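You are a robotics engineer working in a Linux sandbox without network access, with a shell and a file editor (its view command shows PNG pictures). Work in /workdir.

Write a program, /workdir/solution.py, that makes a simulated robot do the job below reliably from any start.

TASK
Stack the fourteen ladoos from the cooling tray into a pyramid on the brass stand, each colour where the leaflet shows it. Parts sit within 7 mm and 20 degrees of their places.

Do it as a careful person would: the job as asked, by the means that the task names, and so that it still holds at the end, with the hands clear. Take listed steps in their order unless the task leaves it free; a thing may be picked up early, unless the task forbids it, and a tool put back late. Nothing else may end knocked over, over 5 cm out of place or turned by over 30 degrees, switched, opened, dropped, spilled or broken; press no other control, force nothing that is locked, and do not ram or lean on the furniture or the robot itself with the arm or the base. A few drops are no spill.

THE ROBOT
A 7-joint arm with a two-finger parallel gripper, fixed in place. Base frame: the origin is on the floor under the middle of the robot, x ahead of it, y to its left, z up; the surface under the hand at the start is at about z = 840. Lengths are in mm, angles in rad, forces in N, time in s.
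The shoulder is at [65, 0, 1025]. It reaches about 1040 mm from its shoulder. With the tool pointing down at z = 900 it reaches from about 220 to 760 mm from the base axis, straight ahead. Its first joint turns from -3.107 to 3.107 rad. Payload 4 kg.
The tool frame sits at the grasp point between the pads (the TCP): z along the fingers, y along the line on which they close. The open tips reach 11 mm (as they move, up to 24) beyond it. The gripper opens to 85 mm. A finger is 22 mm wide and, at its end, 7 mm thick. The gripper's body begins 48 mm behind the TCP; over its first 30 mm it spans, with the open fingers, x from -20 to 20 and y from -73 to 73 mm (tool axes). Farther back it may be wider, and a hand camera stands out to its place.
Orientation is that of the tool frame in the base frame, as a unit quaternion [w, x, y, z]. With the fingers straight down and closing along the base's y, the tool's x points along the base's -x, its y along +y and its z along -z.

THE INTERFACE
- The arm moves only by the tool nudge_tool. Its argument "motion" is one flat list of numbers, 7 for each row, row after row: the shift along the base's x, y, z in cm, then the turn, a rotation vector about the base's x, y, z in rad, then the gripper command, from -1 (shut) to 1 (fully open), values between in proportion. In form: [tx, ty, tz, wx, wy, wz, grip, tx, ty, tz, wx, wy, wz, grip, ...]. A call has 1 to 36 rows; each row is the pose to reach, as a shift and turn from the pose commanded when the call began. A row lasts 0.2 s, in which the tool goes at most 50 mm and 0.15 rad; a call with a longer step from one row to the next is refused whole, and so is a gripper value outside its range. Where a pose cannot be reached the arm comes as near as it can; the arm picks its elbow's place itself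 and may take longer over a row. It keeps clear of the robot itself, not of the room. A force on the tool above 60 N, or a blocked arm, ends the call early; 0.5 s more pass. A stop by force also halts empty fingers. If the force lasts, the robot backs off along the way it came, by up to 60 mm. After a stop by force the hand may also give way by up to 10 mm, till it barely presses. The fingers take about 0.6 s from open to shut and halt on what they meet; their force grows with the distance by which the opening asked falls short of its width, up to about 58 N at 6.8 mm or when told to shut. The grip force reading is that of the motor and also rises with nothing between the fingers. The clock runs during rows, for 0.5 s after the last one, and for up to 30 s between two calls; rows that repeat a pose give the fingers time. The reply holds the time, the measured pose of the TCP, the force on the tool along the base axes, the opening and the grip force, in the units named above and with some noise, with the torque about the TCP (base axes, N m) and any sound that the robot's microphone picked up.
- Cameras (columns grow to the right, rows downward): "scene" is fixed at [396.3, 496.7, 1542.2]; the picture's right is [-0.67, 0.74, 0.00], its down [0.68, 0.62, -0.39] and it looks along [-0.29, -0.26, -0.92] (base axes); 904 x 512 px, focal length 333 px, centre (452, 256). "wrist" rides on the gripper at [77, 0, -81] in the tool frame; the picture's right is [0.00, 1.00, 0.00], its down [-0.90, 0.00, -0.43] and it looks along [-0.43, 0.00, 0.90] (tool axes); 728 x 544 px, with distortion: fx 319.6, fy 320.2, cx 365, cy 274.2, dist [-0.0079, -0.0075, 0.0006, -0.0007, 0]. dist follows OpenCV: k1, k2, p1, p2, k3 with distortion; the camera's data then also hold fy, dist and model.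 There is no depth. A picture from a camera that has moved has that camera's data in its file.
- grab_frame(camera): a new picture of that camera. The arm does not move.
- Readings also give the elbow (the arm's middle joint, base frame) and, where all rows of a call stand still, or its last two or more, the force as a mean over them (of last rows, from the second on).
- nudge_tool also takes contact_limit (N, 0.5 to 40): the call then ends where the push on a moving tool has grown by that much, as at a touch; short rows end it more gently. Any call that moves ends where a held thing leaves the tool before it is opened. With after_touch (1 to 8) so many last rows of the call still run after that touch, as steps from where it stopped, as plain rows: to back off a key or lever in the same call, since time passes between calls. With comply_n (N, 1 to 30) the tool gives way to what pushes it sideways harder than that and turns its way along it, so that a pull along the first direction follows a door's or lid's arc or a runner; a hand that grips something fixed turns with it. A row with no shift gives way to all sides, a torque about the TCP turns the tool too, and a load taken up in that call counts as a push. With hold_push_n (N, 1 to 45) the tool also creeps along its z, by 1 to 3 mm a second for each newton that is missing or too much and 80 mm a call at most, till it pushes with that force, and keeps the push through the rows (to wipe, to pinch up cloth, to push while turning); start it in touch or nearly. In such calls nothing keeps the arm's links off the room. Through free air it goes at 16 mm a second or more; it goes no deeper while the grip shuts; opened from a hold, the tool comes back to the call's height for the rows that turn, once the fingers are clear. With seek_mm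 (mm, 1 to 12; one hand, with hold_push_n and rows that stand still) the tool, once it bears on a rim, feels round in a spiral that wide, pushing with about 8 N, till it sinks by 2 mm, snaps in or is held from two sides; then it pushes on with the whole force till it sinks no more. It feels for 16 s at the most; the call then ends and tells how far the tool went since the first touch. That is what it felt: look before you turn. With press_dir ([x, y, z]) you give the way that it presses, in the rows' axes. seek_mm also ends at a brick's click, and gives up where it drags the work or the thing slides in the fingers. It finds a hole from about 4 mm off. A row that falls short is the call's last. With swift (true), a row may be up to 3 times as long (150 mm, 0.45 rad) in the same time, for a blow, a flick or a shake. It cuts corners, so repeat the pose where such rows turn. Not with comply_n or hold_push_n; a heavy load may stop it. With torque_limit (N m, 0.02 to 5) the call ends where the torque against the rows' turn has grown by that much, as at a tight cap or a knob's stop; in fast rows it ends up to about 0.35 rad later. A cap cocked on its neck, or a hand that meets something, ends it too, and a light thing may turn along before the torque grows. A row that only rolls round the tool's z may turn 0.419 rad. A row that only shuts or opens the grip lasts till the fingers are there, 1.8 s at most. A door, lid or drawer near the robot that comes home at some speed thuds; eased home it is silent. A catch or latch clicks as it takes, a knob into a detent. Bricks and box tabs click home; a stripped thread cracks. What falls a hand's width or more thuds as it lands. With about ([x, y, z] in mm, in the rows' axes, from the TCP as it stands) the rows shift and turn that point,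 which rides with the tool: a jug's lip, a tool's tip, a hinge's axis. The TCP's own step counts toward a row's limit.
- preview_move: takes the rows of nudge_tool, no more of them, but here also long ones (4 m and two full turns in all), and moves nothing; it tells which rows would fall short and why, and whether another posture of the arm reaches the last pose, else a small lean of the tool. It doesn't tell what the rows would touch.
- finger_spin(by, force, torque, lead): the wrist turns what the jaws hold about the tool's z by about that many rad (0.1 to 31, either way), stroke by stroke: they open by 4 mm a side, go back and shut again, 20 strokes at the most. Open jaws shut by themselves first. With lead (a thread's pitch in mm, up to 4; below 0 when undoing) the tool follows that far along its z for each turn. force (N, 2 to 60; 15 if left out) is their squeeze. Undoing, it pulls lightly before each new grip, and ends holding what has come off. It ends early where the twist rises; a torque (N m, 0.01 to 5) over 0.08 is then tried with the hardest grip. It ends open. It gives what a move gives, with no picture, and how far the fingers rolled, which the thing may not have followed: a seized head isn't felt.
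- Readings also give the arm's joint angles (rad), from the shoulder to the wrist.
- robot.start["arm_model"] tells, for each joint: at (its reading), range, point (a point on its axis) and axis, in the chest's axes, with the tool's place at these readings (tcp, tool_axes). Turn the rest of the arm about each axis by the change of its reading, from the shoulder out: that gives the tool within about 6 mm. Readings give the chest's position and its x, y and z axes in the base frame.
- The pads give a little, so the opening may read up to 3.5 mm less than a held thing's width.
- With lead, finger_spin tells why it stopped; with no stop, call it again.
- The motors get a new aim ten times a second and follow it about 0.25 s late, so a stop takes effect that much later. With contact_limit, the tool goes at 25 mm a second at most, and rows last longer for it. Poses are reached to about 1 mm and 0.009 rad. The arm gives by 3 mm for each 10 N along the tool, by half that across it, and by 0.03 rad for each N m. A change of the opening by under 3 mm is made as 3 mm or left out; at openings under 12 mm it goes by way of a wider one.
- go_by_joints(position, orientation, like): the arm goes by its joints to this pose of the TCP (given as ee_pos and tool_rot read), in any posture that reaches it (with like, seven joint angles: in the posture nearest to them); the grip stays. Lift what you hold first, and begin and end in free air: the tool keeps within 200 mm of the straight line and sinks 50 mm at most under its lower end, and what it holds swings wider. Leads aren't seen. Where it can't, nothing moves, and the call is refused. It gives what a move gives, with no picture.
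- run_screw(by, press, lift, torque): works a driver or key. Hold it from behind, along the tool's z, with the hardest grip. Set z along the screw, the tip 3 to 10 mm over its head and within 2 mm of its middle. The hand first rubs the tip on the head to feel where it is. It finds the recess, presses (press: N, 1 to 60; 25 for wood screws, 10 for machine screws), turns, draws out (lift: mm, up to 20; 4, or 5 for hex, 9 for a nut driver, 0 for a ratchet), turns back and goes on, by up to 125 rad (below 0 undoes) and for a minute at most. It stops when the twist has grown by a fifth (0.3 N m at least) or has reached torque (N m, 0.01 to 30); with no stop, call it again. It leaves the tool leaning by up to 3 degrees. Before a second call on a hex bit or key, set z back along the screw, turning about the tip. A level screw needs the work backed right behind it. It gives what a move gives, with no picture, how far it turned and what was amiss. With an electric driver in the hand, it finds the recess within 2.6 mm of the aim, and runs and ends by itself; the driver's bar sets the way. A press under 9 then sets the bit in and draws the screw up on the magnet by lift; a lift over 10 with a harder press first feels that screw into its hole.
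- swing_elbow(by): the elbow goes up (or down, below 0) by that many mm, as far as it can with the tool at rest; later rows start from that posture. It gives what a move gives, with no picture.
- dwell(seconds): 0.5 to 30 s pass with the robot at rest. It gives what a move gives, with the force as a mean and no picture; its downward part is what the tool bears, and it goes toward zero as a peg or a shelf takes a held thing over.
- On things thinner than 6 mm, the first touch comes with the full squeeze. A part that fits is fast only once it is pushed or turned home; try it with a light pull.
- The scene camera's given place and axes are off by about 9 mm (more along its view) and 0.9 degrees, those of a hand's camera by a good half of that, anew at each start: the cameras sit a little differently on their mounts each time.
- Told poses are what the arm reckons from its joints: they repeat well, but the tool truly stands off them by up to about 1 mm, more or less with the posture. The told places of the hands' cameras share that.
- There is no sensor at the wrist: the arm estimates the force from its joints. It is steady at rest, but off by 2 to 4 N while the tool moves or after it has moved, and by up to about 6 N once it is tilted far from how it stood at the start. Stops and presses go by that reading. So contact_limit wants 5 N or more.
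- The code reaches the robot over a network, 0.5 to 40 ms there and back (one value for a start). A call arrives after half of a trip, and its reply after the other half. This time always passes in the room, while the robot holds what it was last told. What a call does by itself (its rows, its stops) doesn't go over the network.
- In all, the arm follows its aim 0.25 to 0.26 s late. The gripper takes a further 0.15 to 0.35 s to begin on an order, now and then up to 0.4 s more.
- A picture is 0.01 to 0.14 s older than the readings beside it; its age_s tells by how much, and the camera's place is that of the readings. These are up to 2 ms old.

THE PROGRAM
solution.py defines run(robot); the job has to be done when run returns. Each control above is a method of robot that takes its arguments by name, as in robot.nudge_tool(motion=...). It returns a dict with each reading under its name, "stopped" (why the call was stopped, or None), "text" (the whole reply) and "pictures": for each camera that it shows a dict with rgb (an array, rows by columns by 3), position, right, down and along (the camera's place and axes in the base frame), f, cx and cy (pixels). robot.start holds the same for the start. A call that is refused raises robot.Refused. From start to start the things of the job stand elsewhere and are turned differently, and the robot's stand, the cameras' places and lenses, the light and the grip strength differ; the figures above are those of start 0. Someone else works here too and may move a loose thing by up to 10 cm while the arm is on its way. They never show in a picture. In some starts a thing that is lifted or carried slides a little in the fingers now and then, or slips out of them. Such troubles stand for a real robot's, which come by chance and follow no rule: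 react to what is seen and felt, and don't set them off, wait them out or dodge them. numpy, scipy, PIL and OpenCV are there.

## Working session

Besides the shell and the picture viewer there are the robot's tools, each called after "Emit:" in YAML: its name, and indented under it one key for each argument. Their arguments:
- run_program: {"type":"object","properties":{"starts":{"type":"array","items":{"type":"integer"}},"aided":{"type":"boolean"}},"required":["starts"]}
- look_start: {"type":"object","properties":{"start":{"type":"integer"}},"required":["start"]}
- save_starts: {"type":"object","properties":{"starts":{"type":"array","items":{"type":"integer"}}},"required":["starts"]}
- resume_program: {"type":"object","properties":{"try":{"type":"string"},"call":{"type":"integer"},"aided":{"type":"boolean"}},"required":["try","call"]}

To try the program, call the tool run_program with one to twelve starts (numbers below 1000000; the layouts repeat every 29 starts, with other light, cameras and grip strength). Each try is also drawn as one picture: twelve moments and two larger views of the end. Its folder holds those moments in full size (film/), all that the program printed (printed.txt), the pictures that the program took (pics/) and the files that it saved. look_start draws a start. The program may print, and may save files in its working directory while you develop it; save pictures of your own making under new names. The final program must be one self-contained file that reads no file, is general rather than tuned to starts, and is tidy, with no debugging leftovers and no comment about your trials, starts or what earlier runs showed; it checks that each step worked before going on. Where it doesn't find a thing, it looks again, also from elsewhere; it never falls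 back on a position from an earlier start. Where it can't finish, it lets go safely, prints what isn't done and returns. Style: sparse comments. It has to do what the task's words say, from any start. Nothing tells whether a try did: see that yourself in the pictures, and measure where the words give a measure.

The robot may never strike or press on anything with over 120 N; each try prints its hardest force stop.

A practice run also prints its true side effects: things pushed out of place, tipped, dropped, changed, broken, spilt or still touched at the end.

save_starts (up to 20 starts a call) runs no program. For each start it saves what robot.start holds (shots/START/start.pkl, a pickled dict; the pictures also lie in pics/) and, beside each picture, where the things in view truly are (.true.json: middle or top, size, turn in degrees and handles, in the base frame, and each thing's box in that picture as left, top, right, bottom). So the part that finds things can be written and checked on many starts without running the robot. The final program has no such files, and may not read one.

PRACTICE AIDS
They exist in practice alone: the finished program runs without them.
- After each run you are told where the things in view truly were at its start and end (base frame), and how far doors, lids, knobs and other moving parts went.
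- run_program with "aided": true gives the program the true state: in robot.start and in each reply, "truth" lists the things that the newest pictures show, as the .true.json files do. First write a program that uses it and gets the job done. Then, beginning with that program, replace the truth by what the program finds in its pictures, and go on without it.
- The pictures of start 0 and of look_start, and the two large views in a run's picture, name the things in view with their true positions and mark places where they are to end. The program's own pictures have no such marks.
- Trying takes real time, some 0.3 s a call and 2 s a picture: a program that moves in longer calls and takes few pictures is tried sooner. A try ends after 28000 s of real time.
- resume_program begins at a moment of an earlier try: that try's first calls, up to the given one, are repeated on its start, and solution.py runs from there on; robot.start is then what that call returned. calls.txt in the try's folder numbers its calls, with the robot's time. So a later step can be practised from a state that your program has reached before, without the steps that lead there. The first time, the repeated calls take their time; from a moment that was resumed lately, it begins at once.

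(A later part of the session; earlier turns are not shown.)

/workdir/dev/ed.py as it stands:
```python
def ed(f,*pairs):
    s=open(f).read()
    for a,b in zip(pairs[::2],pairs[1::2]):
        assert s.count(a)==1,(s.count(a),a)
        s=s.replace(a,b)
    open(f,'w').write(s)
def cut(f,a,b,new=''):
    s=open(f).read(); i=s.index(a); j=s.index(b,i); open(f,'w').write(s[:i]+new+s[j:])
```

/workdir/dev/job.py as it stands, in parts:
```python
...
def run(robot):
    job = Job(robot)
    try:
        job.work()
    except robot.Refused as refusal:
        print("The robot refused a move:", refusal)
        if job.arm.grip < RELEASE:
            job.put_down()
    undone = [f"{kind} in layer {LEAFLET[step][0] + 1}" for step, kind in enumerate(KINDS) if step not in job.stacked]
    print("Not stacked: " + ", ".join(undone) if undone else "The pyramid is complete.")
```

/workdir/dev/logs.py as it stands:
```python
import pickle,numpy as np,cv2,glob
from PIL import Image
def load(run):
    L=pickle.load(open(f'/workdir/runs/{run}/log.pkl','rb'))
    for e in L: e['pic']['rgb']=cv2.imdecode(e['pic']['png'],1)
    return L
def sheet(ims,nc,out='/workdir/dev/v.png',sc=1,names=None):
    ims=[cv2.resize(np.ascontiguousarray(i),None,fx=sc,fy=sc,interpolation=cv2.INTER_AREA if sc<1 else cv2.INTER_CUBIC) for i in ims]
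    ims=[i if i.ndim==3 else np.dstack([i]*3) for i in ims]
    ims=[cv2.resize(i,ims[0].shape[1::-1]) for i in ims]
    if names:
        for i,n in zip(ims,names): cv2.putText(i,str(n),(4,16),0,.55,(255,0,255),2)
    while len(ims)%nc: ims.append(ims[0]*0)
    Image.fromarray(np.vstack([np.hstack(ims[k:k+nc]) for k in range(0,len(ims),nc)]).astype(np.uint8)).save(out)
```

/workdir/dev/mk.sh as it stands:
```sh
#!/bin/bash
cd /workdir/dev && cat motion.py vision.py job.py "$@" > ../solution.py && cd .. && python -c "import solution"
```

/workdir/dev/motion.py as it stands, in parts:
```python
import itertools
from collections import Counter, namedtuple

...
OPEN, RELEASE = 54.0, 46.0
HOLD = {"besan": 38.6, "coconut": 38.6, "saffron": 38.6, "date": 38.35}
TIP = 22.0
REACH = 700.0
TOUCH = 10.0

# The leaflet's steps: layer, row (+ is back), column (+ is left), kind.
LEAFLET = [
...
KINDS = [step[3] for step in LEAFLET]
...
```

Emit:
run_program:
  starts: [101,202,303,404]

```text
start 101: the program ran to its end; ended at 343 s after 218 calls; force stops 0; side effects: none; picture: runs/021_start101/film.png
truly, at the start (base frame, mm): date and nut ladoo middle [397.0, 605.0, 864.0], turned 92.0 degrees; almond besan ladoo middle [351.0, 657.0, 864.0], turned -18.0 degrees; date and nut ladoo middle [448.0, 649.0, 864.0], turned 53.0 degrees; almond besan ladoo middle [289.0, 418.0, 864.0], turned -124.0 degrees; almond besan ladoo middle [402.0, 702.0, 864.0], turned 58.0 degrees; almond besan ladoo middle [197.0, 523.0, 864.0], turned 162.0 degrees; date and nut ladoo middle [243.0, 471.0, 864.0], turned -38.0 degrees; almond besan ladoo middle [294.0, 515.0, 864.0], turned 164.0 degrees; date and nut ladoo middle [346.0, 560.0, 864.0], turned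 26.0 degrees; coconut rava ladoo middle [300.0, 613.0, 864.0], turned 38.0 degrees; almond besan ladoo middle [443.0, 552.0, 864.0], turned -110.0 degrees; almond besan ladoo middle [340.0, 462.0, 864.0], turned 66.0 degrees; coconut rava ladoo middle [248.0, 568.0, 864.0], turned -93.0 degrees; saffron boondi ladoo middle [392.0, 507.0, 864.0], turned 93.0 degrees; square brass sweet stand middle [459.0, 318.0, 852.0], turned -45.0 degrees; long steel cooling tray middle [346.0, 560.0, 846.0], turned -49.0 degrees
truly, at the end (base frame, mm): date and nut ladoo middle [460.0, 254.0, 876.0], turned 93.0 degrees; almond besan ladoo middle [491.0, 318.0, 899.0], turned -57.0 degrees; date and nut ladoo middle [395.0, 318.0, 876.0], turned -7.0 degrees; almond besan ladoo middle [459.0, 318.0, 876.0], turned -125.0 degrees; almond besan ladoo middle [427.0, 318.0, 900.0], turned 73.0 degrees; almond besan ladoo middle [427.0, 287.0, 876.0], turned -112.0 degrees; date and nut ladoo middle [524.0, 319.0, 876.0], turned -63.0 degrees; almond besan ladoo middle [427.0, 350.0, 876.0], turned 166.0 degrees; date and nut ladoo middle [459.0, 383.0, 876.0], turned -4.0 degrees; coconut rava ladoo middle [459.0, 286.0, 900.0], turned 93.0 degrees; almond besan ladoo middle [491.0, 286.0, 876.0], turned -96.0 degrees; almond besan ladoo middle [492.0, 351.0, 876.0], turned 63.0 degrees; coconut rava ladoo middle [459.0, 351.0, 899.0], turned 25.0 degrees; saffron boondi ladoo middle [459.0, 318.0, 923.0], turned 96.0 degrees; square brass sweet stand middle [459.0, 318.0, 852.0], turned -45.0 degrees; steel sugar bowl middle [608.0, 170.0, 871.0], turned -45.0 degrees
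The pyramid is complete.

start 202: the program ran to its end; ended at 353 s after 229 calls; force stops 0; side effects: none; picture: runs/021_start202/film.png
truly, at the start (base frame, mm): date and nut ladoo middle [700.0, 123.0, 864.0], turned 53.0 degrees; almond besan ladoo middle [698.0, 192.0, 864.0], turned -57.0 degrees; date and nut ladoo middle [768.0, 125.0, 864.0], turned 14.0 degrees; almond besan ladoo middle [499.0, 45.0, 864.0], turned -163.0 degrees; almond besan ladoo middle [766.0, 195.0, 864.0], turned 19.0 degrees; almond besan ladoo middle [494.0, 185.0, 864.0], turned 123.0 degrees; date and nut ladoo middle [496.0, 115.0, 864.0], turned -77.0 degrees; almond besan ladoo middle [564.0, 118.0, 864.0], turned 125.0 degrees; date and nut ladoo middle [632.0, 120.0, 864.0], turned -13.0 degrees; coconut rava ladoo middle [630.0, 190.0, 864.0], turned -1.0 degrees; almond besan ladoo middle [703.0, 53.0, 864.0], turned -149.0 degrees; almond besan ladoo middle [567.0, 48.0, 864.0], turned 27.0 degrees; coconut rava ladoo middle [562.0, 188.0, 864.0], turned -132.0 degrees; saffron boondi ladoo middle [635.0, 50.0, 864.0], turned 54.0 degrees; steel sugar bowl middle [550.0, -310.0, 871.0], turned -90.0 degrees; square brass sweet stand middle [550.0, -100.0, 852.0], turned -90.0 degrees
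truly, at the end (base frame, mm): date and nut ladoo middle [504.0, -146.0, 876.0], turned 55.0 degrees; almond besan ladoo middle [573.0, -123.0, 899.0], turned -61.0 degrees; date and nut ladoo middle [505.0, -54.0, 876.0], turned -33.0 degrees; almond besan ladoo middle [549.0, -99.0, 876.0], turned -167.0 degrees; almond besan ladoo middle [527.0, -77.0, 900.0], turned 21.0 degrees; almond besan ladoo middle [505.0, -99.0, 876.0], turned 123.0 degrees; date and nut ladoo middle [596.0, -146.0, 876.0], turned -62.0 degrees; almond besan ladoo middle [550.0, -54.0, 876.0], turned 123.0 degrees; date and nut ladoo middle [596.0, -54.0, 876.0], turned -58.0 degrees; coconut rava ladoo middle [573.0, -77.0, 900.0], turned -38.0 degrees; almond besan ladoo middle [549.0, -146.0, 876.0], turned -162.0 degrees; almond besan ladoo middle [596.0, -99.0, 876.0], turned 32.0 degrees; coconut rava ladoo middle [527.0, -123.0, 900.0], turned -134.0 degrees; saffron boondi ladoo middle [550.0, -100.0, 923.0], turned 24.0 degrees; square brass sweet stand middle [550.0, -100.0, 852.0], turned -90.0 degrees; steel sugar bowl middle [550.0, -310.0, 871.0], turned -90.0 degrees
The pyramid is complete.

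start 303: the program ran to its end; ended at 329 s after 214 calls; force stops 0; side effects: none; picture: runs/021_start303/film.png
truly, at the start (base frame, mm): date and nut ladoo middle [375.0, 552.0, 864.0], turned 96.0 degrees; almond besan ladoo middle [325.0, 601.0, 864.0], turned -14.0 degrees; date and nut ladoo middle [423.0, 600.0, 864.0], turned 57.0 degrees; almond besan ladoo middle [280.0, 358.0, 864.0], turned -120.0 degrees; almond besan ladoo middle [374.0, 649.0, 864.0], turned 62.0 degrees; almond besan ladoo middle [181.0, 458.0, 864.0], turned 166.0 degrees; date and nut ladoo middle [230.0, 408.0, 864.0], turned -34.0 degrees; almond besan ladoo middle [279.0, 456.0, 864.0], turned 168.0 degrees; date and nut ladoo middle [327.0, 504.0, 864.0], turned 29.0 degrees; coconut rava ladoo middle [277.0, 553.0, 864.0], turned 42.0 degrees; almond besan ladoo middle [424.0, 502.0, 864.0], turned -106.0 degrees; almond besan ladoo middle [328.0, 406.0, 864.0], turned 70.0 degrees; coconut rava ladoo middle [229.0, 505.0, 864.0], turned -89.0 degrees; saffron boondi ladoo middle [376.0, 454.0, 864.0], turned 97.0 degrees; long steel cooling tray middle [327.0, 504.0, 846.0], turned -45.0 degrees
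truly, at the end (base frame, mm): date and nut ladoo middle [460.0, 254.0, 876.0], turned 94.0 degrees; almond besan ladoo middle [491.0, 318.0, 899.0], turned -14.0 degrees; date and nut ladoo middle [395.0, 319.0, 876.0], turned 12.0 degrees; almond besan ladoo middle [427.0, 318.0, 900.0], turned 3.0 degrees; almond besan ladoo middle [427.0, 286.0, 876.0], turned 166.0 degrees; date and nut ladoo middle [460.0, 383.0, 876.0], turned -53.0 degrees; almond besan ladoo middle [427.0, 350.0, 876.0], turned 167.0 degrees; date and nut ladoo middle [524.0, 318.0, 876.0], turned -1.0 degrees; coconut rava ladoo middle [459.0, 286.0, 900.0], turned 39.0 degrees; almond besan ladoo middle [492.0, 286.0, 876.0], turned -104.0 degrees; almond besan ladoo middle [491.0, 351.0, 876.0], turned 71.0 degrees; coconut rava ladoo middle [459.0, 351.0, 900.0], turned -127.0 degrees; saffron boondi ladoo middle [460.0, 318.0, 923.0], turned 99.0 degrees; square brass sweet stand middle [459.0, 318.0, 852.0], turned -45.0 degrees; steel sugar bowl middle [608.0, 170.0, 871.0], turned -45.0 degrees; long steel cooling tray middle [327.0, 504.0, 846.0], turned -45.0 degrees
The pyramid is complete.

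start 404: the program ran to its end; ended at 347 s after 220 calls; force stops 0; side effects: none; picture: runs/021_start404/film.png
truly, at the start (base frame, mm): date and nut ladoo middle [370.0, 639.0, 864.0], turned 94.0 degrees; almond besan ladoo middle [322.0, 689.0, 864.0], turned -15.0 degrees; date and nut ladoo middle [419.0, 685.0, 864.0], turned 56.0 degrees; almond besan ladoo middle [270.0, 448.0, 864.0], turned -121.0 degrees; almond besan ladoo middle [371.0, 736.0, 864.0], turned 61.0 degrees; almond besan ladoo middle [174.0, 549.0, 864.0], turned 164.0 degrees; date and nut ladoo middle [222.0, 498.0, 864.0], turned -36.0 degrees; almond besan ladoo middle [271.0, 545.0, 864.0], turned 166.0 degrees; date and nut ladoo middle [320.0, 592.0, 864.0], turned 28.0 degrees; coconut rava ladoo middle [272.0, 643.0, 864.0], turned 40.0 degrees; almond besan ladoo middle [418.0, 588.0, 864.0], turned -108.0 degrees; almond besan ladoo middle [319.0, 494.0, 864.0], turned 69.0 degrees; coconut rava ladoo middle [223.0, 596.0, 864.0], turned -90.0 degrees; saffron boondi ladoo middle [369.0, 541.0, 864.0], turned 95.0 degrees; steel sugar bowl middle [608.0, 241.0, 871.0], turned -45.0 degrees; square brass sweet stand middle [459.0, 389.0, 852.0], turned -45.0 degrees
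truly, at the end (base frame, mm): date and nut ladoo middle [460.0, 325.0, 876.0], turned 88.0 degrees; almond besan ladoo middle [427.0, 357.0, 876.0], turned -67.0 degrees; date and nut ladoo middle [395.0, 389.0, 876.0], turned 11.0 degrees; almond besan ladoo middle [459.0, 389.0, 876.0], turned -124.0 degrees; almond besan ladoo middle [427.0, 389.0, 900.0], turned -1.0 degrees; almond besan ladoo middle [491.0, 389.0, 899.0], turned 110.0 degrees; date and nut ladoo middle [459.0, 454.0, 876.0], turned -64.0 degrees; almond besan ladoo middle [427.0, 421.0, 876.0], turned 167.0 degrees; date and nut ladoo middle [524.0, 389.0, 876.0], turned 0.0 degrees; coconut rava ladoo middle [459.0, 357.0, 900.0], turned 113.0 degrees; almond besan ladoo middle [491.0, 356.0, 876.0], turned -88.0 degrees; almond besan ladoo middle [491.0, 422.0, 876.0], turned 68.0 degrees; coconut rava ladoo middle [459.0, 421.0, 900.0], turned 155.0 degrees; saffron boondi ladoo middle [459.0, 389.0, 923.0], turned 98.0 degrees; square brass sweet stand middle [459.0, 389.0, 852.0], turned -45.0 degrees; steel sugar bowl middle [608.0, 241.0, 871.0], turned -45.0 degrees
The pyramid is complete.
```

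```bash
cd /workdir/dev && python - <<'E'
from logs import *
L=load('017_start19')
for t in L[-1]['truth']: print({k:(np.round(v,2).tolist() if isinstance(v,(list,float)) and k!='handles' else v) for k,v in t.items()})
E
grep -h plan_grasp ../runs/017_start19/trace.txt ../runs/017_start26/trace.txt | awk 'NR%2==0' | sed 's/.*open//' | tr '\n' ' '
```

```text
{'name': 'date and nut ladoo', 'centre': [495.0, 418.0, 876.0], 'size': [40.0, 40.0, 40.0], 'yaw': 39.0, 'tilt': 86, 'foot_top_z': [846.0, 906.0]}
{'name': 'almond besan ladoo', 'centre': [462.0, 322.0, 876.0], 'size': [40.0, 40.0, 40.0], 'yaw': -54.0, 'tilt': 23, 'foot_top_z': [848.0, 904.0]}
{'name': 'date and nut ladoo', 'centre': [430.0, 354.0, 876.0], 'size': [40.0, 40.0, 40.0], 'yaw': 22.0, 'tilt': 88, 'foot_top_z': [855.0, 897.0]}
{'name': 'almond besan ladoo', 'centre': [527.0, 321.0, 876.0], 'size': [40.0, 40.0, 40.0], 'yaw': -122.0, 'tilt': 76, 'foot_top_z': [847.0, 905.0]}
{'name': 'almond besan ladoo', 'centre': [527.0, 354.0, 899.0], 'size': [40.0, 40.0, 40.0], 'yaw': 42.0, 'tilt': 13, 'foot_top_z': [874.0, 923.0]}
{'name': 'almond besan ladoo', 'centre': [462.0, 354.0, 900.0], 'size': [40.0, 40.0, 40.0], 'yaw': -158.0, 'tilt': 115, 'foot_top_z': [867.0, 933.0]}
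{'name': 'date and nut ladoo', 'centre': [495.0, 289.0, 876.0], 'size': [40.0, 40.0, 40.0], 'yaw': -45.0, 'tilt': 99, 'foot_top_z': [853.0, 899.0]}
{'name': 'almond besan ladoo', 'centre': [462.0, 386.0, 876.0], 'size': [40.0, 40.0, 40.0], 'yaw': 164.0, 'tilt': 80, 'foot_top_z': [845.0, 907.0]}
{'name': 'date and nut ladoo', 'centre': [560.0, 354.0, 876.0], 'size': [40.0, 40.0, 40.0], 'yaw': -13.0, 'tilt': 116, 'foot_top_z': [844.0, 908.0]}
{'name': 'coconut rava ladoo', 'centre': [495.0, 386.0, 899.0], 'size': [40.0, 40.0, 40.0], 'yaw': 47.0, 'tilt': 80, 'foot_top_z': [872.0, 927.0]}
{'name': 'almond besan ladoo', 'centre': [494.0, 354.0, 876.0], 'size': [40.0, 40.0, 40.0], 'yaw': -120.0, 'tilt': 97, 'foot_top_z': [848.0, 904.0]}
{'name': 'almond besan ladoo', 'centre': [527.0, 386.0, 876.0], 'size': [40.0, 40.0, 40.0], 'yaw': 68.0, 'tilt': 75, 'foot_top_z': [846.0, 906.0]}
{'name': 'coconut rava ladoo', 'centre': [495.0, 321.0, 900.0], 'size': [40.0, 40.0, 40.0], 'yaw': -115.0, 'tilt': 93, 'foot_top_z': [876.0, 923.0]}
{'name': 'saffron boondi ladoo', 'centre': [495.0, 354.0, 923.0], 'size': [40.0, 40.0, 40.0], 'yaw': 93.0, 'tilt': 62, 'foot_top_z': [891.0, 955.0]}
{'name': 'square brass sweet stand', 'centre': [495.0, 354.0, 852.0], 'size': [156.0, 156.0, 25.0], 'yaw': -45.0, 'tilt': 0, 'foot_top_z': [840.0, 865.0]}
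{'name': 'steel sugar bowl', 'centre': [643.0, 205.0, 871.0], 'size': [140.0, 136.0, 62.0], 'yaw': -45.0, 'tilt': 0, 'foot_top_z': [840.0, 902.0]}
 54 [  0.   0. 180.]  54 [-60.   0. 180.]  54 [-30. -10. 180.]  54 [  0. -10. 180.]  54 [ 45.   0. 180.]  54 [-45.   0. 180.]  54 [ 30. -15. 180.]  54 [ 45.   0. 180.]  54 [-15. -20. 180.]  54 [ 15. -25. 180.]  54 [-90.  10. 180.]  54 [-90.   0. 180.]  54 [-75.  10. 180.]  54 [-90.  10. 180.]  54 [  0.   0. 180.]  54 [  0.   0. 180.]  54 [-60.   0. 180.]  54 [-60.   0. 180.]  54 [  0.   0. 180.]  54 [ 45.   0. 180.]  54 [ 30.   0. 180.]  54 [-45.   0. 180.]  54 [-90.  10. 180.]  54 [ 45. -10. 180.]  54 [  0. -15. 180.]  54 [ -75.   10. -172.]  54 [-90.  10. 180.]  54 [-90.  10. 180.]  54 [  45.  -30. -172.]  54 [  0.   0. 180.] 
```

View /workdir/runs/021_start202/film.png

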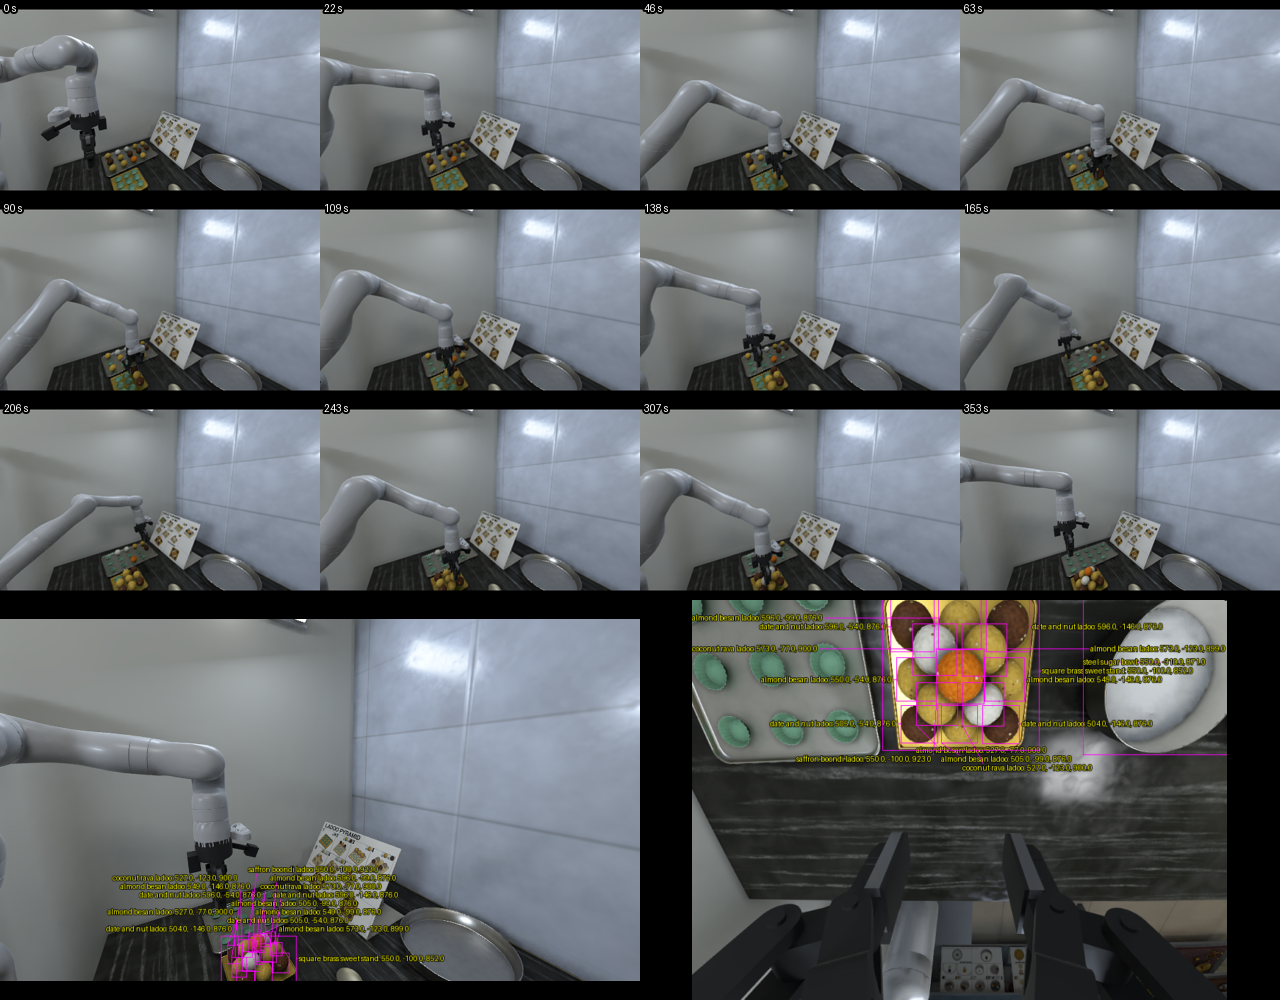

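```bash
cd /workdir/dev && python - <<'E'
from logs import *
import json,glob
L=load('017_start19')
print([t['tilt'] for t in L[6]['truth'] if t['name'].endswith('ladoo')])
fs=sorted(glob.glob('/workdir/runs/021_start202/pics/*')); print(len(fs),fs[:6],fs[-4:])
print(sorted(glob.glob('/workdir/runs/021_start202/film/*'))[-5:])
E
ls /workdir/runs/021_start202
```

```text
[94, 26, 94, 79, 10, 108, 98, 79, 119, 78, 92, 77, 93, 62]
146 ['/workdir/runs/021_start202/pics/000_scene.json', '/workdir/runs/021_start202/pics/000_scene.png', '/workdir/runs/021_start202/pics/000_wrist.json', '/workdir/runs/021_start202/pics/000_wrist.png', '/workdir/runs/021_start202/pics/003_wrist.json', '/workdir/runs/021_start202/pics/003_wrist.png'] ['/workdir/runs/021_start202/pics/259_wrist.json', '/workdir/runs/021_start202/pics/259_wrist.png', '/workdir/runs/021_start202/pics/265_wrist.json', '/workdir/runs/021_start202/pics/265_wrist.png']
['/workdir/runs/021_start202/film/07_165s.png', '/workdir/runs/021_start202/film/08_206s.png', '/workdir/runs/021_start202/film/09_243s.png', '/workdir/runs/021_start202/film/10_307s.png', '/workdir/runs/021_start202/film/11_353s.png']
calls.txt
film
film.png
pics
printed.txt
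solution.py
```

```bash
cd /workdir/dev && python - <<'E'
from logs import *
import json,glob
fs=sorted(glob.glob('/workdir/runs/021_start202/pics/*wrist.png'))
best=[]
for f in fs:
    j=json.load(open(f[:-3]+'json')); p=j['position']; a=j['along']
    best.append((p[0]+300*a[0],f))
best.sort(reverse=True)
ims=[np.array(Image.open(f).convert('RGB')) for _,f in best[:6]]
sheet(ims,3,sc=.7,names=[f[-13:-10] for _,f in best[:6]])
E
```

```text
(no output)
```

View /workdir/dev/v.png

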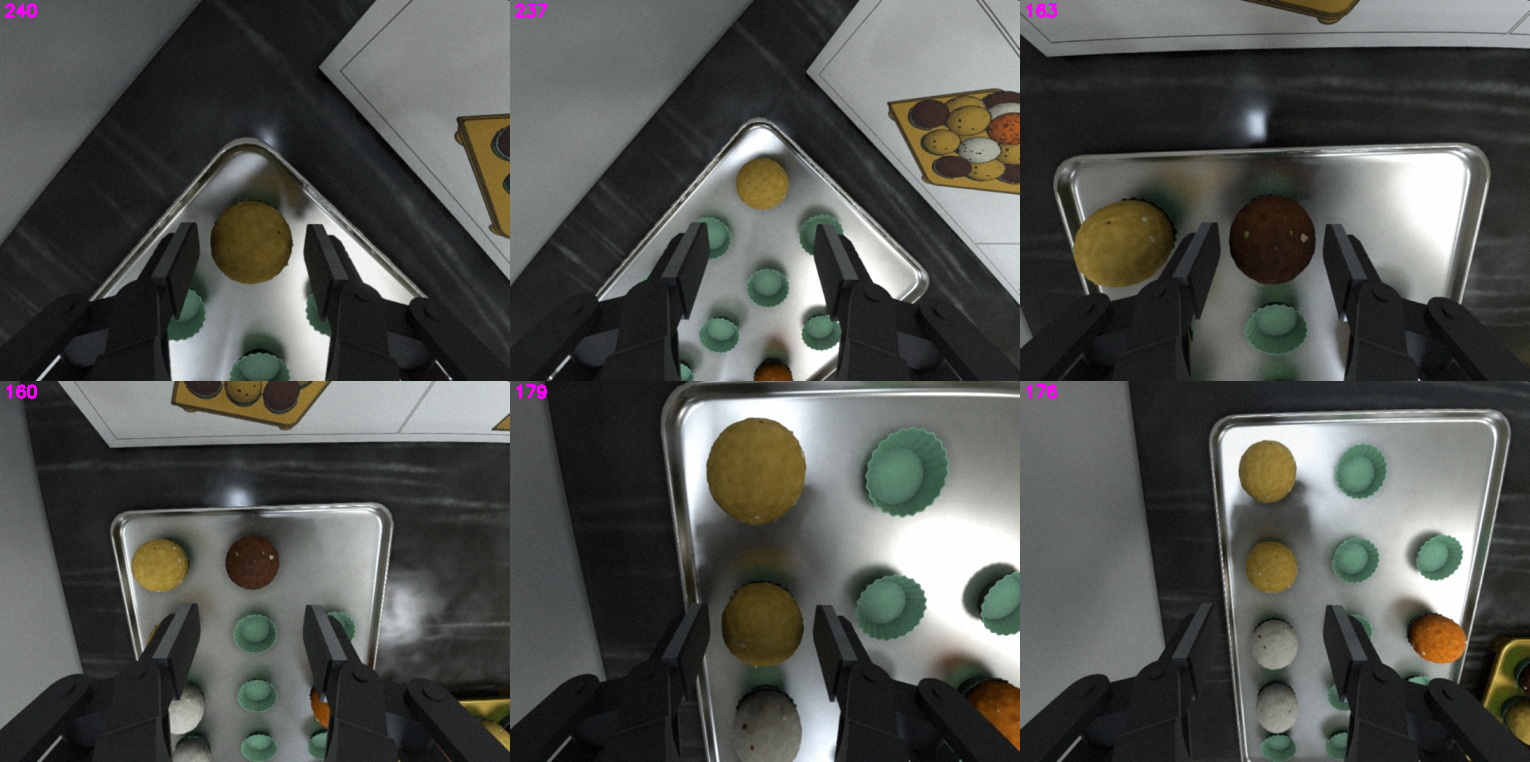

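```bash
cd /workdir/dev && python - <<'E'
from ed import *
ed('motion.py','import itertools\n','"""Stacks fourteen ladoos into the leaflet\'s pyramid on the brass stand. Lengths are in mm."""\nimport itertools\n',
'''"date": 38.35}
TIP = 22.0
REACH = 700.0
TOUCH = 10.0
''','''"date": 38.35}

TIP = 22.0  # fingertips beyond the TCP
REACH = 700.0  # shoulder to wrist
TOUCH = 10.0  # N
''')
ed('job.py','''    undone = [f"{kind} in layer {LEAFLET[step][0] + 1}" for step, kind in enumerate(KINDS) if step not in job.stacked]
''','''    undone = [f"{kind} in layer {layer + 1}"
              for step, (layer, _, _, kind) in enumerate(LEAFLET) if step not in job.stacked]
''')
E
./mk.sh && cd .. && python - <<'E'
import ast,re
s=open('solution.py').read(); t=ast.parse(s)
names=[n.name for n in ast.walk(t) if isinstance(n,(ast.FunctionDef,ast.ClassDef))]+re.findall(r'^([A-Z_]+)\b',s,re.M)+['itertools','Counter','namedtuple','cv2','least_squares','Rotation']
print('unused',[n for n in set(names) if len(re.findall(r'\b'+n+r'\b',s))<2], 'longest',max(map(len,s.split('\n'))))
for f in ast.walk(t):
    if isinstance(f,ast.FunctionDef):
        st={n.id for n in ast.walk(f) if isinstance(n,ast.Name) and isinstance(n.ctx,ast.Store)}|{a.arg for a in f.args.args}
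        ld={n.id for n in ast.walk(f) if isinstance(n,ast.Name) and isinstance(n.ctx,ast.Load)}
        if st-ld-{'_','self'}: print(f.name,st-ld)
print([l.strip() for l in s.split('\n') if '#' in l])
E
md5sum solution.py
```

```text
unused [] longest 118
['# Openings. Ladoos crumble, so the hold is only just under their width.', 'TIP = 22.0  # fingertips beyond the TCP', 'REACH = 700.0  # shoulder to wrist', 'TOUCH = 10.0  # N', "# The leaflet's steps: layer, row (+ is back), column (+ is left), kind.", "# The commanded pose isn't told: keep its estimate tied to the readings.", '# Green over red, blue over red, log of red; glare gives some kinds a second, paler shade.', "# The heading into the counter, and the wall's distance along the axis to its left."]
1ed1ae760ef4b13a501c72ffa6966755  solution.py
```

Emit:
run_program:
  starts: [5805,11607,17408,23212,29000,34803]

```text
start 5805: the program ran to its end; ended at 331 s after 215 calls; force stops 0; side effects: none; picture: runs/022_start5805/film.png
truly, at the start (base frame, mm): date and nut ladoo middle [698.0, 134.0, 864.0], turned 49.0 degrees; almond besan ladoo middle [700.0, 204.0, 864.0], turned -61.0 degrees; date and nut ladoo middle [766.0, 132.0, 864.0], turned 10.0 degrees; almond besan ladoo middle [492.0, 72.0, 864.0], turned -167.0 degrees; almond besan ladoo middle [768.0, 202.0, 864.0], turned 15.0 degrees; almond besan ladoo middle [497.0, 211.0, 864.0], turned 119.0 degrees; date and nut ladoo middle [494.0, 142.0, 864.0], turned -81.0 degrees; almond besan ladoo middle [562.0, 139.0, 864.0], turned 121.0 degrees; date and nut ladoo middle [630.0, 137.0, 864.0], turned -17.0 degrees; coconut rava ladoo middle [633.0, 207.0, 864.0], turned -5.0 degrees; almond besan ladoo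 middle [695.0, 64.0, 864.0], turned -153.0 degrees; almond besan ladoo middle [559.0, 69.0, 864.0], turned 23.0 degrees; coconut rava ladoo middle [565.0, 209.0, 864.0], turned -136.0 degrees; saffron boondi ladoo middle [627.0, 67.0, 864.0], turned 50.0 degrees; square brass sweet stand middle [550.0, -100.0, 852.0], turned -90.0 degrees
truly, at the end (base frame, mm): date and nut ladoo middle [504.0, -146.0, 876.0], turned 41.0 degrees; almond besan ladoo middle [504.0, -99.0, 876.0], turned -94.0 degrees; date and nut ladoo middle [504.0, -54.0, 876.0], turned -34.0 degrees; almond besan ladoo middle [549.0, -99.0, 876.0], turned -175.0 degrees; almond besan ladoo middle [573.0, -123.0, 899.0], turned 0.0 degrees; almond besan ladoo middle [527.0, -77.0, 900.0], turned 165.0 degrees; date and nut ladoo middle [595.0, -146.0, 876.0], turned -111.0 degrees; almond besan ladoo middle [550.0, -54.0, 876.0], turned 123.0 degrees; date and nut ladoo middle [596.0, -55.0, 876.0], turned -47.0 degrees; coconut rava ladoo middle [527.0, -123.0, 900.0], turned 26.0 degrees; almond besan ladoo middle [550.0, -146.0, 876.0], turned -157.0 degrees; almond besan ladoo middle [596.0, -100.0, 876.0], turned 25.0 degrees; coconut rava ladoo middle [573.0, -77.0, 900.0], turned -154.0 degrees; saffron boondi ladoo middle [550.0, -100.0, 923.0], turned 57.0 degrees; square brass sweet stand middle [550.0, -100.0, 852.0], turned -90.0 degrees; steel sugar bowl middle [550.0, -310.0, 871.0], turned -90.0 degrees
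The pyramid is complete.

start 11607: the program ran to its end; ended at 339 s after 214 calls; force stops 0; side effects: none; picture: runs/022_start11607/film.png
truly, at the start (base frame, mm): date and nut ladoo middle [699.0, 162.0, 864.0], turned 54.0 degrees; almond besan ladoo middle [695.0, 232.0, 864.0], turned -56.0 degrees; date and nut ladoo middle [767.0, 165.0, 864.0], turned 15.0 degrees; almond besan ladoo middle [499.0, 81.0, 864.0], turned -162.0 degrees; almond besan ladoo middle [763.0, 235.0, 864.0], turned 20.0 degrees; almond besan ladoo middle [492.0, 221.0, 864.0], turned 124.0 degrees; date and nut ladoo middle [495.0, 151.0, 864.0], turned -76.0 degrees; almond besan ladoo middle [563.0, 155.0, 864.0], turned 126.0 degrees; date and nut ladoo middle [631.0, 158.0, 864.0], turned -12.0 degrees; coconut rava ladoo middle [627.0, 228.0, 864.0], turned 0.0 degrees; almond besan ladoo middle [702.0, 92.0, 864.0], turned -148.0 degrees; almond besan ladoo middle [567.0, 85.0, 864.0], turned 28.0 degrees; coconut rava ladoo middle [559.0, 225.0, 864.0], turned -131.0 degrees; saffron boondi ladoo middle [635.0, 88.0, 864.0], turned 55.0 degrees; square brass sweet stand middle [550.0, -100.0, 852.0], turned -90.0 degrees; long steel cooling tray middle [631.0, 158.0, 846.0], turned -87.0 degrees
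truly, at the end (base frame, mm): date and nut ladoo middle [504.0, -146.0, 876.0], turned 55.0 degrees; almond besan ladoo middle [573.0, -123.0, 899.0], turned -57.0 degrees; date and nut ladoo middle [505.0, -54.0, 876.0], turned -45.0 degrees; almond besan ladoo middle [549.0, -100.0, 876.0], turned -160.0 degrees; almond besan ladoo middle [527.0, -77.0, 900.0], turned 18.0 degrees; almond besan ladoo middle [504.0, -100.0, 876.0], turned -152.0 degrees; date and nut ladoo middle [596.0, -146.0, 876.0], turned -96.0 degrees; almond besan ladoo middle [549.0, -54.0, 876.0], turned 124.0 degrees; date and nut ladoo middle [596.0, -54.0, 876.0], turned -41.0 degrees; coconut rava ladoo middle [527.0, -123.0, 900.0], turned 71.0 degrees; almond besan ladoo middle [549.0, -146.0, 876.0], turned -158.0 degrees; almond besan ladoo middle [596.0, -100.0, 876.0], turned 27.0 degrees; coconut rava ladoo middle [573.0, -77.0, 900.0], turned 116.0 degrees; saffron boondi ladoo middle [550.0, -100.0, 923.0], turned 53.0 degrees; square brass sweet stand middle [550.0, -100.0, 852.0], turned -90.0 degrees; steel sugar bowl middle [550.0, -310.0, 871.0], turned -90.0 degrees
The pyramid is complete.

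start 17408: the program ran to its end; ended at 334 s after 215 calls; force stops 0; side effects: none; picture: runs/022_start17408/film.png
truly, at the start (base frame, mm): date and nut ladoo middle [686.0, 123.0, 864.0], turned 46.0 degrees; almond besan ladoo middle [692.0, 193.0, 864.0], turned -64.0 degrees; date and nut ladoo middle [754.0, 117.0, 864.0], turned 7.0 degrees; almond besan ladoo middle [477.0, 71.0, 864.0], turned -170.0 degrees; almond besan ladoo middle [760.0, 187.0, 864.0], turned 12.0 degrees; almond besan ladoo middle [489.0, 210.0, 864.0], turned 116.0 degrees; date and nut ladoo middle [483.0, 141.0, 864.0], turned -84.0 degrees; almond besan ladoo middle [550.0, 135.0, 864.0], turned 118.0 degrees; date and nut ladoo middle [618.0, 129.0, 864.0], turned -20.0 degrees; coconut rava ladoo middle [624.0, 199.0, 864.0], turned -8.0 degrees; almond besan ladoo middle [680.0, 53.0, 864.0], turned -156.0 degrees; almond besan ladoo middle [544.0, 65.0, 864.0], turned 20.0 degrees; coconut rava ladoo middle [557.0, 204.0, 864.0], turned -139.0 degrees; saffron boondi ladoo middle [612.0, 59.0, 864.0], turned 47.0 degrees; square brass sweet stand middle [550.0, -100.0, 852.0], turned -90.0 degrees; steel sugar bowl middle [550.0, -310.0, 871.0], turned -90.0 degrees
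truly, at the end (base frame, mm): date and nut ladoo middle [505.0, -146.0, 876.0], turned 41.0 degrees; almond besan ladoo middle [504.0, -100.0, 876.0], turned -64.0 degrees; date and nut ladoo middle [504.0, -54.0, 876.0], turned -23.0 degrees; almond besan ladoo middle [549.0, -100.0, 876.0], turned -177.0 degrees; almond besan ladoo middle [573.0, -123.0, 899.0], turned 12.0 degrees; almond besan ladoo middle [527.0, -77.0, 900.0], turned 159.0 degrees; date and nut ladoo middle [596.0, -54.0, 876.0], turned -89.0 degrees; almond besan ladoo middle [549.0, -54.0, 876.0], turned 119.0 degrees; date and nut ladoo middle [596.0, -146.0, 876.0], turned -51.0 degrees; coconut rava ladoo middle [527.0, -123.0, 900.0], turned -20.0 degrees; almond besan ladoo middle [549.0, -146.0, 876.0], turned -159.0 degrees; almond besan ladoo middle [596.0, -100.0, 876.0], turned 17.0 degrees; coconut rava ladoo middle [573.0, -77.0, 900.0], turned 119.0 degrees; saffron boondi ladoo middle [550.0, -100.0, 923.0], turned 44.0 degrees; square brass sweet stand middle [550.0, -100.0, 852.0], turned -90.0 degrees; steel sugar bowl middle [550.0, -310.0, 871.0], turned -90.0 degrees
The pyramid is complete.

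start 23212: the program ran to its end; ended at 337 s after 213 calls; force stops 0; side effects: none; picture: runs/022_start23212/film.png
truly, at the start (base frame, mm): date and nut ladoo middle [680.0, 152.0, 864.0], turned 59.0 degrees; almond besan ladoo middle [670.0, 222.0, 864.0], turned -51.0 degrees; date and nut ladoo middle [747.0, 162.0, 864.0], turned 20.0 degrees; almond besan ladoo middle [488.0, 54.0, 864.0], turned -156.0 degrees; almond besan ladoo middle [737.0, 231.0, 864.0], turned 26.0 degrees; almond besan ladoo middle [468.0, 193.0, 864.0], turned 129.0 degrees; date and nut ladoo middle [478.0, 123.0, 864.0], turned -71.0 degrees; almond besan ladoo middle [545.0, 133.0, 864.0], turned 131.0 degrees; date and nut ladoo middle [612.0, 143.0, 864.0], turned -7.0 degrees; coconut rava ladoo middle [603.0, 212.0, 864.0], turned 5.0 degrees; almond besan ladoo middle [690.0, 83.0, 864.0], turned -143.0 degrees; almond besan ladoo middle [555.0, 64.0, 864.0], turned 33.0 degrees; coconut rava ladoo middle [535.0, 202.0, 864.0], turned -126.0 degrees; saffron boondi ladoo middle [622.0, 73.0, 864.0], turned 60.0 degrees; square brass sweet stand middle [550.0, -100.0, 852.0], turned -90.0 degrees; long steel cooling tray middle [612.0, 143.0, 846.0], turned -82.0 degrees
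truly, at the end (base frame, mm): date and nut ladoo middle [504.0, -146.0, 876.0], turned 56.0 degrees; almond besan ladoo middle [504.0, -100.0, 876.0], turned 20.0 degrees; date and nut ladoo middle [504.0, -54.0, 876.0], turned 5.0 degrees; almond besan ladoo middle [549.0, -100.0, 876.0], turned -162.0 degrees; almond besan ladoo middle [573.0, -123.0, 899.0], turned 25.0 degrees; almond besan ladoo middle [527.0, -77.0, 900.0], turned 131.0 degrees; date and nut ladoo middle [596.0, -146.0, 876.0], turned -107.0 degrees; almond besan ladoo middle [550.0, -54.0, 876.0], turned 132.0 degrees; date and nut ladoo middle [596.0, -55.0, 876.0], turned -50.0 degrees; coconut rava ladoo middle [527.0, -123.0, 900.0], turned 42.0 degrees; almond besan ladoo middle [550.0, -146.0, 876.0], turned -148.0 degrees; almond besan ladoo middle [596.0, -100.0, 876.0], turned 27.0 degrees; coconut rava ladoo middle [573.0, -77.0, 899.0], turned 112.0 degrees; saffron boondi ladoo middle [550.0, -100.0, 923.0], turned 59.0 degrees; square brass sweet stand middle [550.0, -100.0, 852.0], turned -90.0 degrees; steel sugar bowl middle [550.0, -310.0, 871.0], turned -90.0 degrees
The pyramid is complete.

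start 29000: the program ran to its end; ended at 338 s after 218 calls; force stops 0; side effects: none; picture: runs/022_start29000/film.png
truly, at the start (base frame, mm): date and nut ladoo middle [354.0, 633.0, 864.0], turned 103.0 degrees; almond besan ladoo middle [299.0, 675.0, 864.0], turned -6.0 degrees; date and nut ladoo middle [396.0, 687.0, 864.0], turned 65.0 degrees; almond besan ladoo middle [286.0, 428.0, 864.0], turned -112.0 degrees; almond besan ladoo middle [340.0, 729.0, 864.0], turned 70.0 degrees; almond besan ladoo middle [175.0, 513.0, 864.0], turned 173.0 degrees; date and nut ladoo middle [230.0, 471.0, 864.0], turned -27.0 degrees; almond besan ladoo middle [271.0, 525.0, 864.0], turned 175.0 degrees; date and nut ladoo middle [313.0, 579.0, 864.0], turned 37.0 degrees; coconut rava ladoo middle [257.0, 621.0, 864.0], turned 50.0 degrees; almond besan ladoo middle [410.0, 590.0, 864.0], turned -99.0 degrees; almond besan ladoo middle [327.0, 482.0, 864.0], turned 78.0 degrees; coconut rava ladoo middle [216.0, 567.0, 864.0], turned -81.0 degrees; saffron boondi ladoo middle [368.0, 536.0, 864.0], turned 104.0 degrees; steel sugar bowl middle [573.0, 205.0, 871.0], turned -45.0 degrees; steel raisin bowl middle [675.0, 46.0, 860.0], turned -45.0 degrees
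truly, at the end (base frame, mm): date and nut ladoo middle [424.0, 289.0, 876.0], turned 105.0 degrees; almond besan ladoo middle [456.0, 354.0, 899.0], turned -46.0 degrees; date and nut ladoo middle [360.0, 354.0, 876.0], turned 19.0 degrees; almond besan ladoo middle [456.0, 386.0, 876.0], turned -98.0 degrees; almond besan ladoo middle [392.0, 354.0, 900.0], turned 70.0 degrees; almond besan ladoo middle [391.0, 322.0, 876.0], turned 174.0 degrees; date and nut ladoo middle [489.0, 354.0, 876.0], turned -61.0 degrees; almond besan ladoo middle [456.0, 321.0, 876.0], turned 173.0 degrees; date and nut ladoo middle [424.0, 418.0, 876.0], turned -7.0 degrees; coconut rava ladoo middle [424.0, 321.0, 900.0], turned 99.0 degrees; almond besan ladoo middle [392.0, 386.0, 876.0], turned -129.0 degrees; coconut rava ladoo middle [424.0, 386.0, 900.0], turned -132.0 degrees; saffron boondi ladoo middle [424.0, 354.0, 923.0], turned 106.0 degrees; square brass sweet stand middle [424.0, 354.0, 852.0], turned -45.0 degrees; steel sugar bowl middle [573.0, 205.0, 871.0], turned -45.0 degrees; long steel cooling tray middle [313.0, 579.0, 846.0], turned -37.0 degrees
The pyramid is complete.

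start 34803: the program ran to its end; ended at 333 s after 218 calls; force stops 0; side effects: none; picture: runs/022_start34803/film.png
truly, at the start (base frame, mm): date and nut ladoo middle [371.0, 630.0, 864.0], turned 97.0 degrees; almond besan ladoo middle [320.0, 679.0, 864.0], turned -13.0 degrees; date and nut ladoo middle [418.0, 679.0, 864.0], turned 59.0 degrees; almond besan ladoo middle [280.0, 434.0, 864.0], turned -118.0 degrees; almond besan ladoo middle [367.0, 728.0, 864.0], turned 64.0 degrees; almond besan ladoo middle [179.0, 531.0, 864.0], turned 167.0 degrees; date and nut ladoo middle [230.0, 483.0, 864.0], turned -33.0 degrees; almond besan ladoo middle [277.0, 532.0, 864.0], turned 169.0 degrees; date and nut ladoo middle [324.0, 581.0, 864.0], turned 31.0 degrees; coconut rava ladoo middle [273.0, 629.0, 864.0], turned 43.0 degrees; almond besan ladoo middle [422.0, 582.0, 864.0], turned -105.0 degrees; almond besan ladoo middle [327.0, 483.0, 864.0], turned 71.0 degrees; coconut rava ladoo middle [226.0, 580.0, 864.0], turned -88.0 degrees; saffron boondi ladoo middle [374.0, 533.0, 864.0], turned 98.0 degrees; long steel cooling tray middle [324.0, 581.0, 846.0], turned -44.0 degrees
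truly, at the end (base frame, mm): date and nut ladoo middle [460.0, 324.0, 876.0], turned 97.0 degrees; almond besan ladoo middle [491.0, 389.0, 899.0], turned -51.0 degrees; date and nut ladoo middle [395.0, 389.0, 876.0], turned 13.0 degrees; almond besan ladoo middle [459.0, 389.0, 876.0], turned -122.0 degrees; almond besan ladoo middle [427.0, 389.0, 900.0], turned 4.0 degrees; almond besan ladoo middle [427.0, 357.0, 876.0], turned -160.0 degrees; date and nut ladoo middle [459.0, 454.0, 876.0], turned -64.0 degrees; almond besan ladoo middle [427.0, 421.0, 876.0], turned 168.0 degrees; date and nut ladoo middle [524.0, 389.0, 876.0], turned 1.0 degrees; coconut rava ladoo middle [459.0, 357.0, 900.0], turned -27.0 degrees; almond besan ladoo middle [491.0, 356.0, 876.0], turned -99.0 degrees; almond besan ladoo middle [491.0, 422.0, 876.0], turned 75.0 degrees; coconut rava ladoo middle [459.0, 421.0, 900.0], turned 159.0 degrees; saffron boondi ladoo middle [459.0, 389.0, 923.0], turned 100.0 degrees; square brass sweet stand middle [459.0, 389.0, 852.0], turned -45.0 degrees; steel sugar bowl middle [608.0, 241.0, 871.0], turned -45.0 degrees
The pyramid is complete.
```

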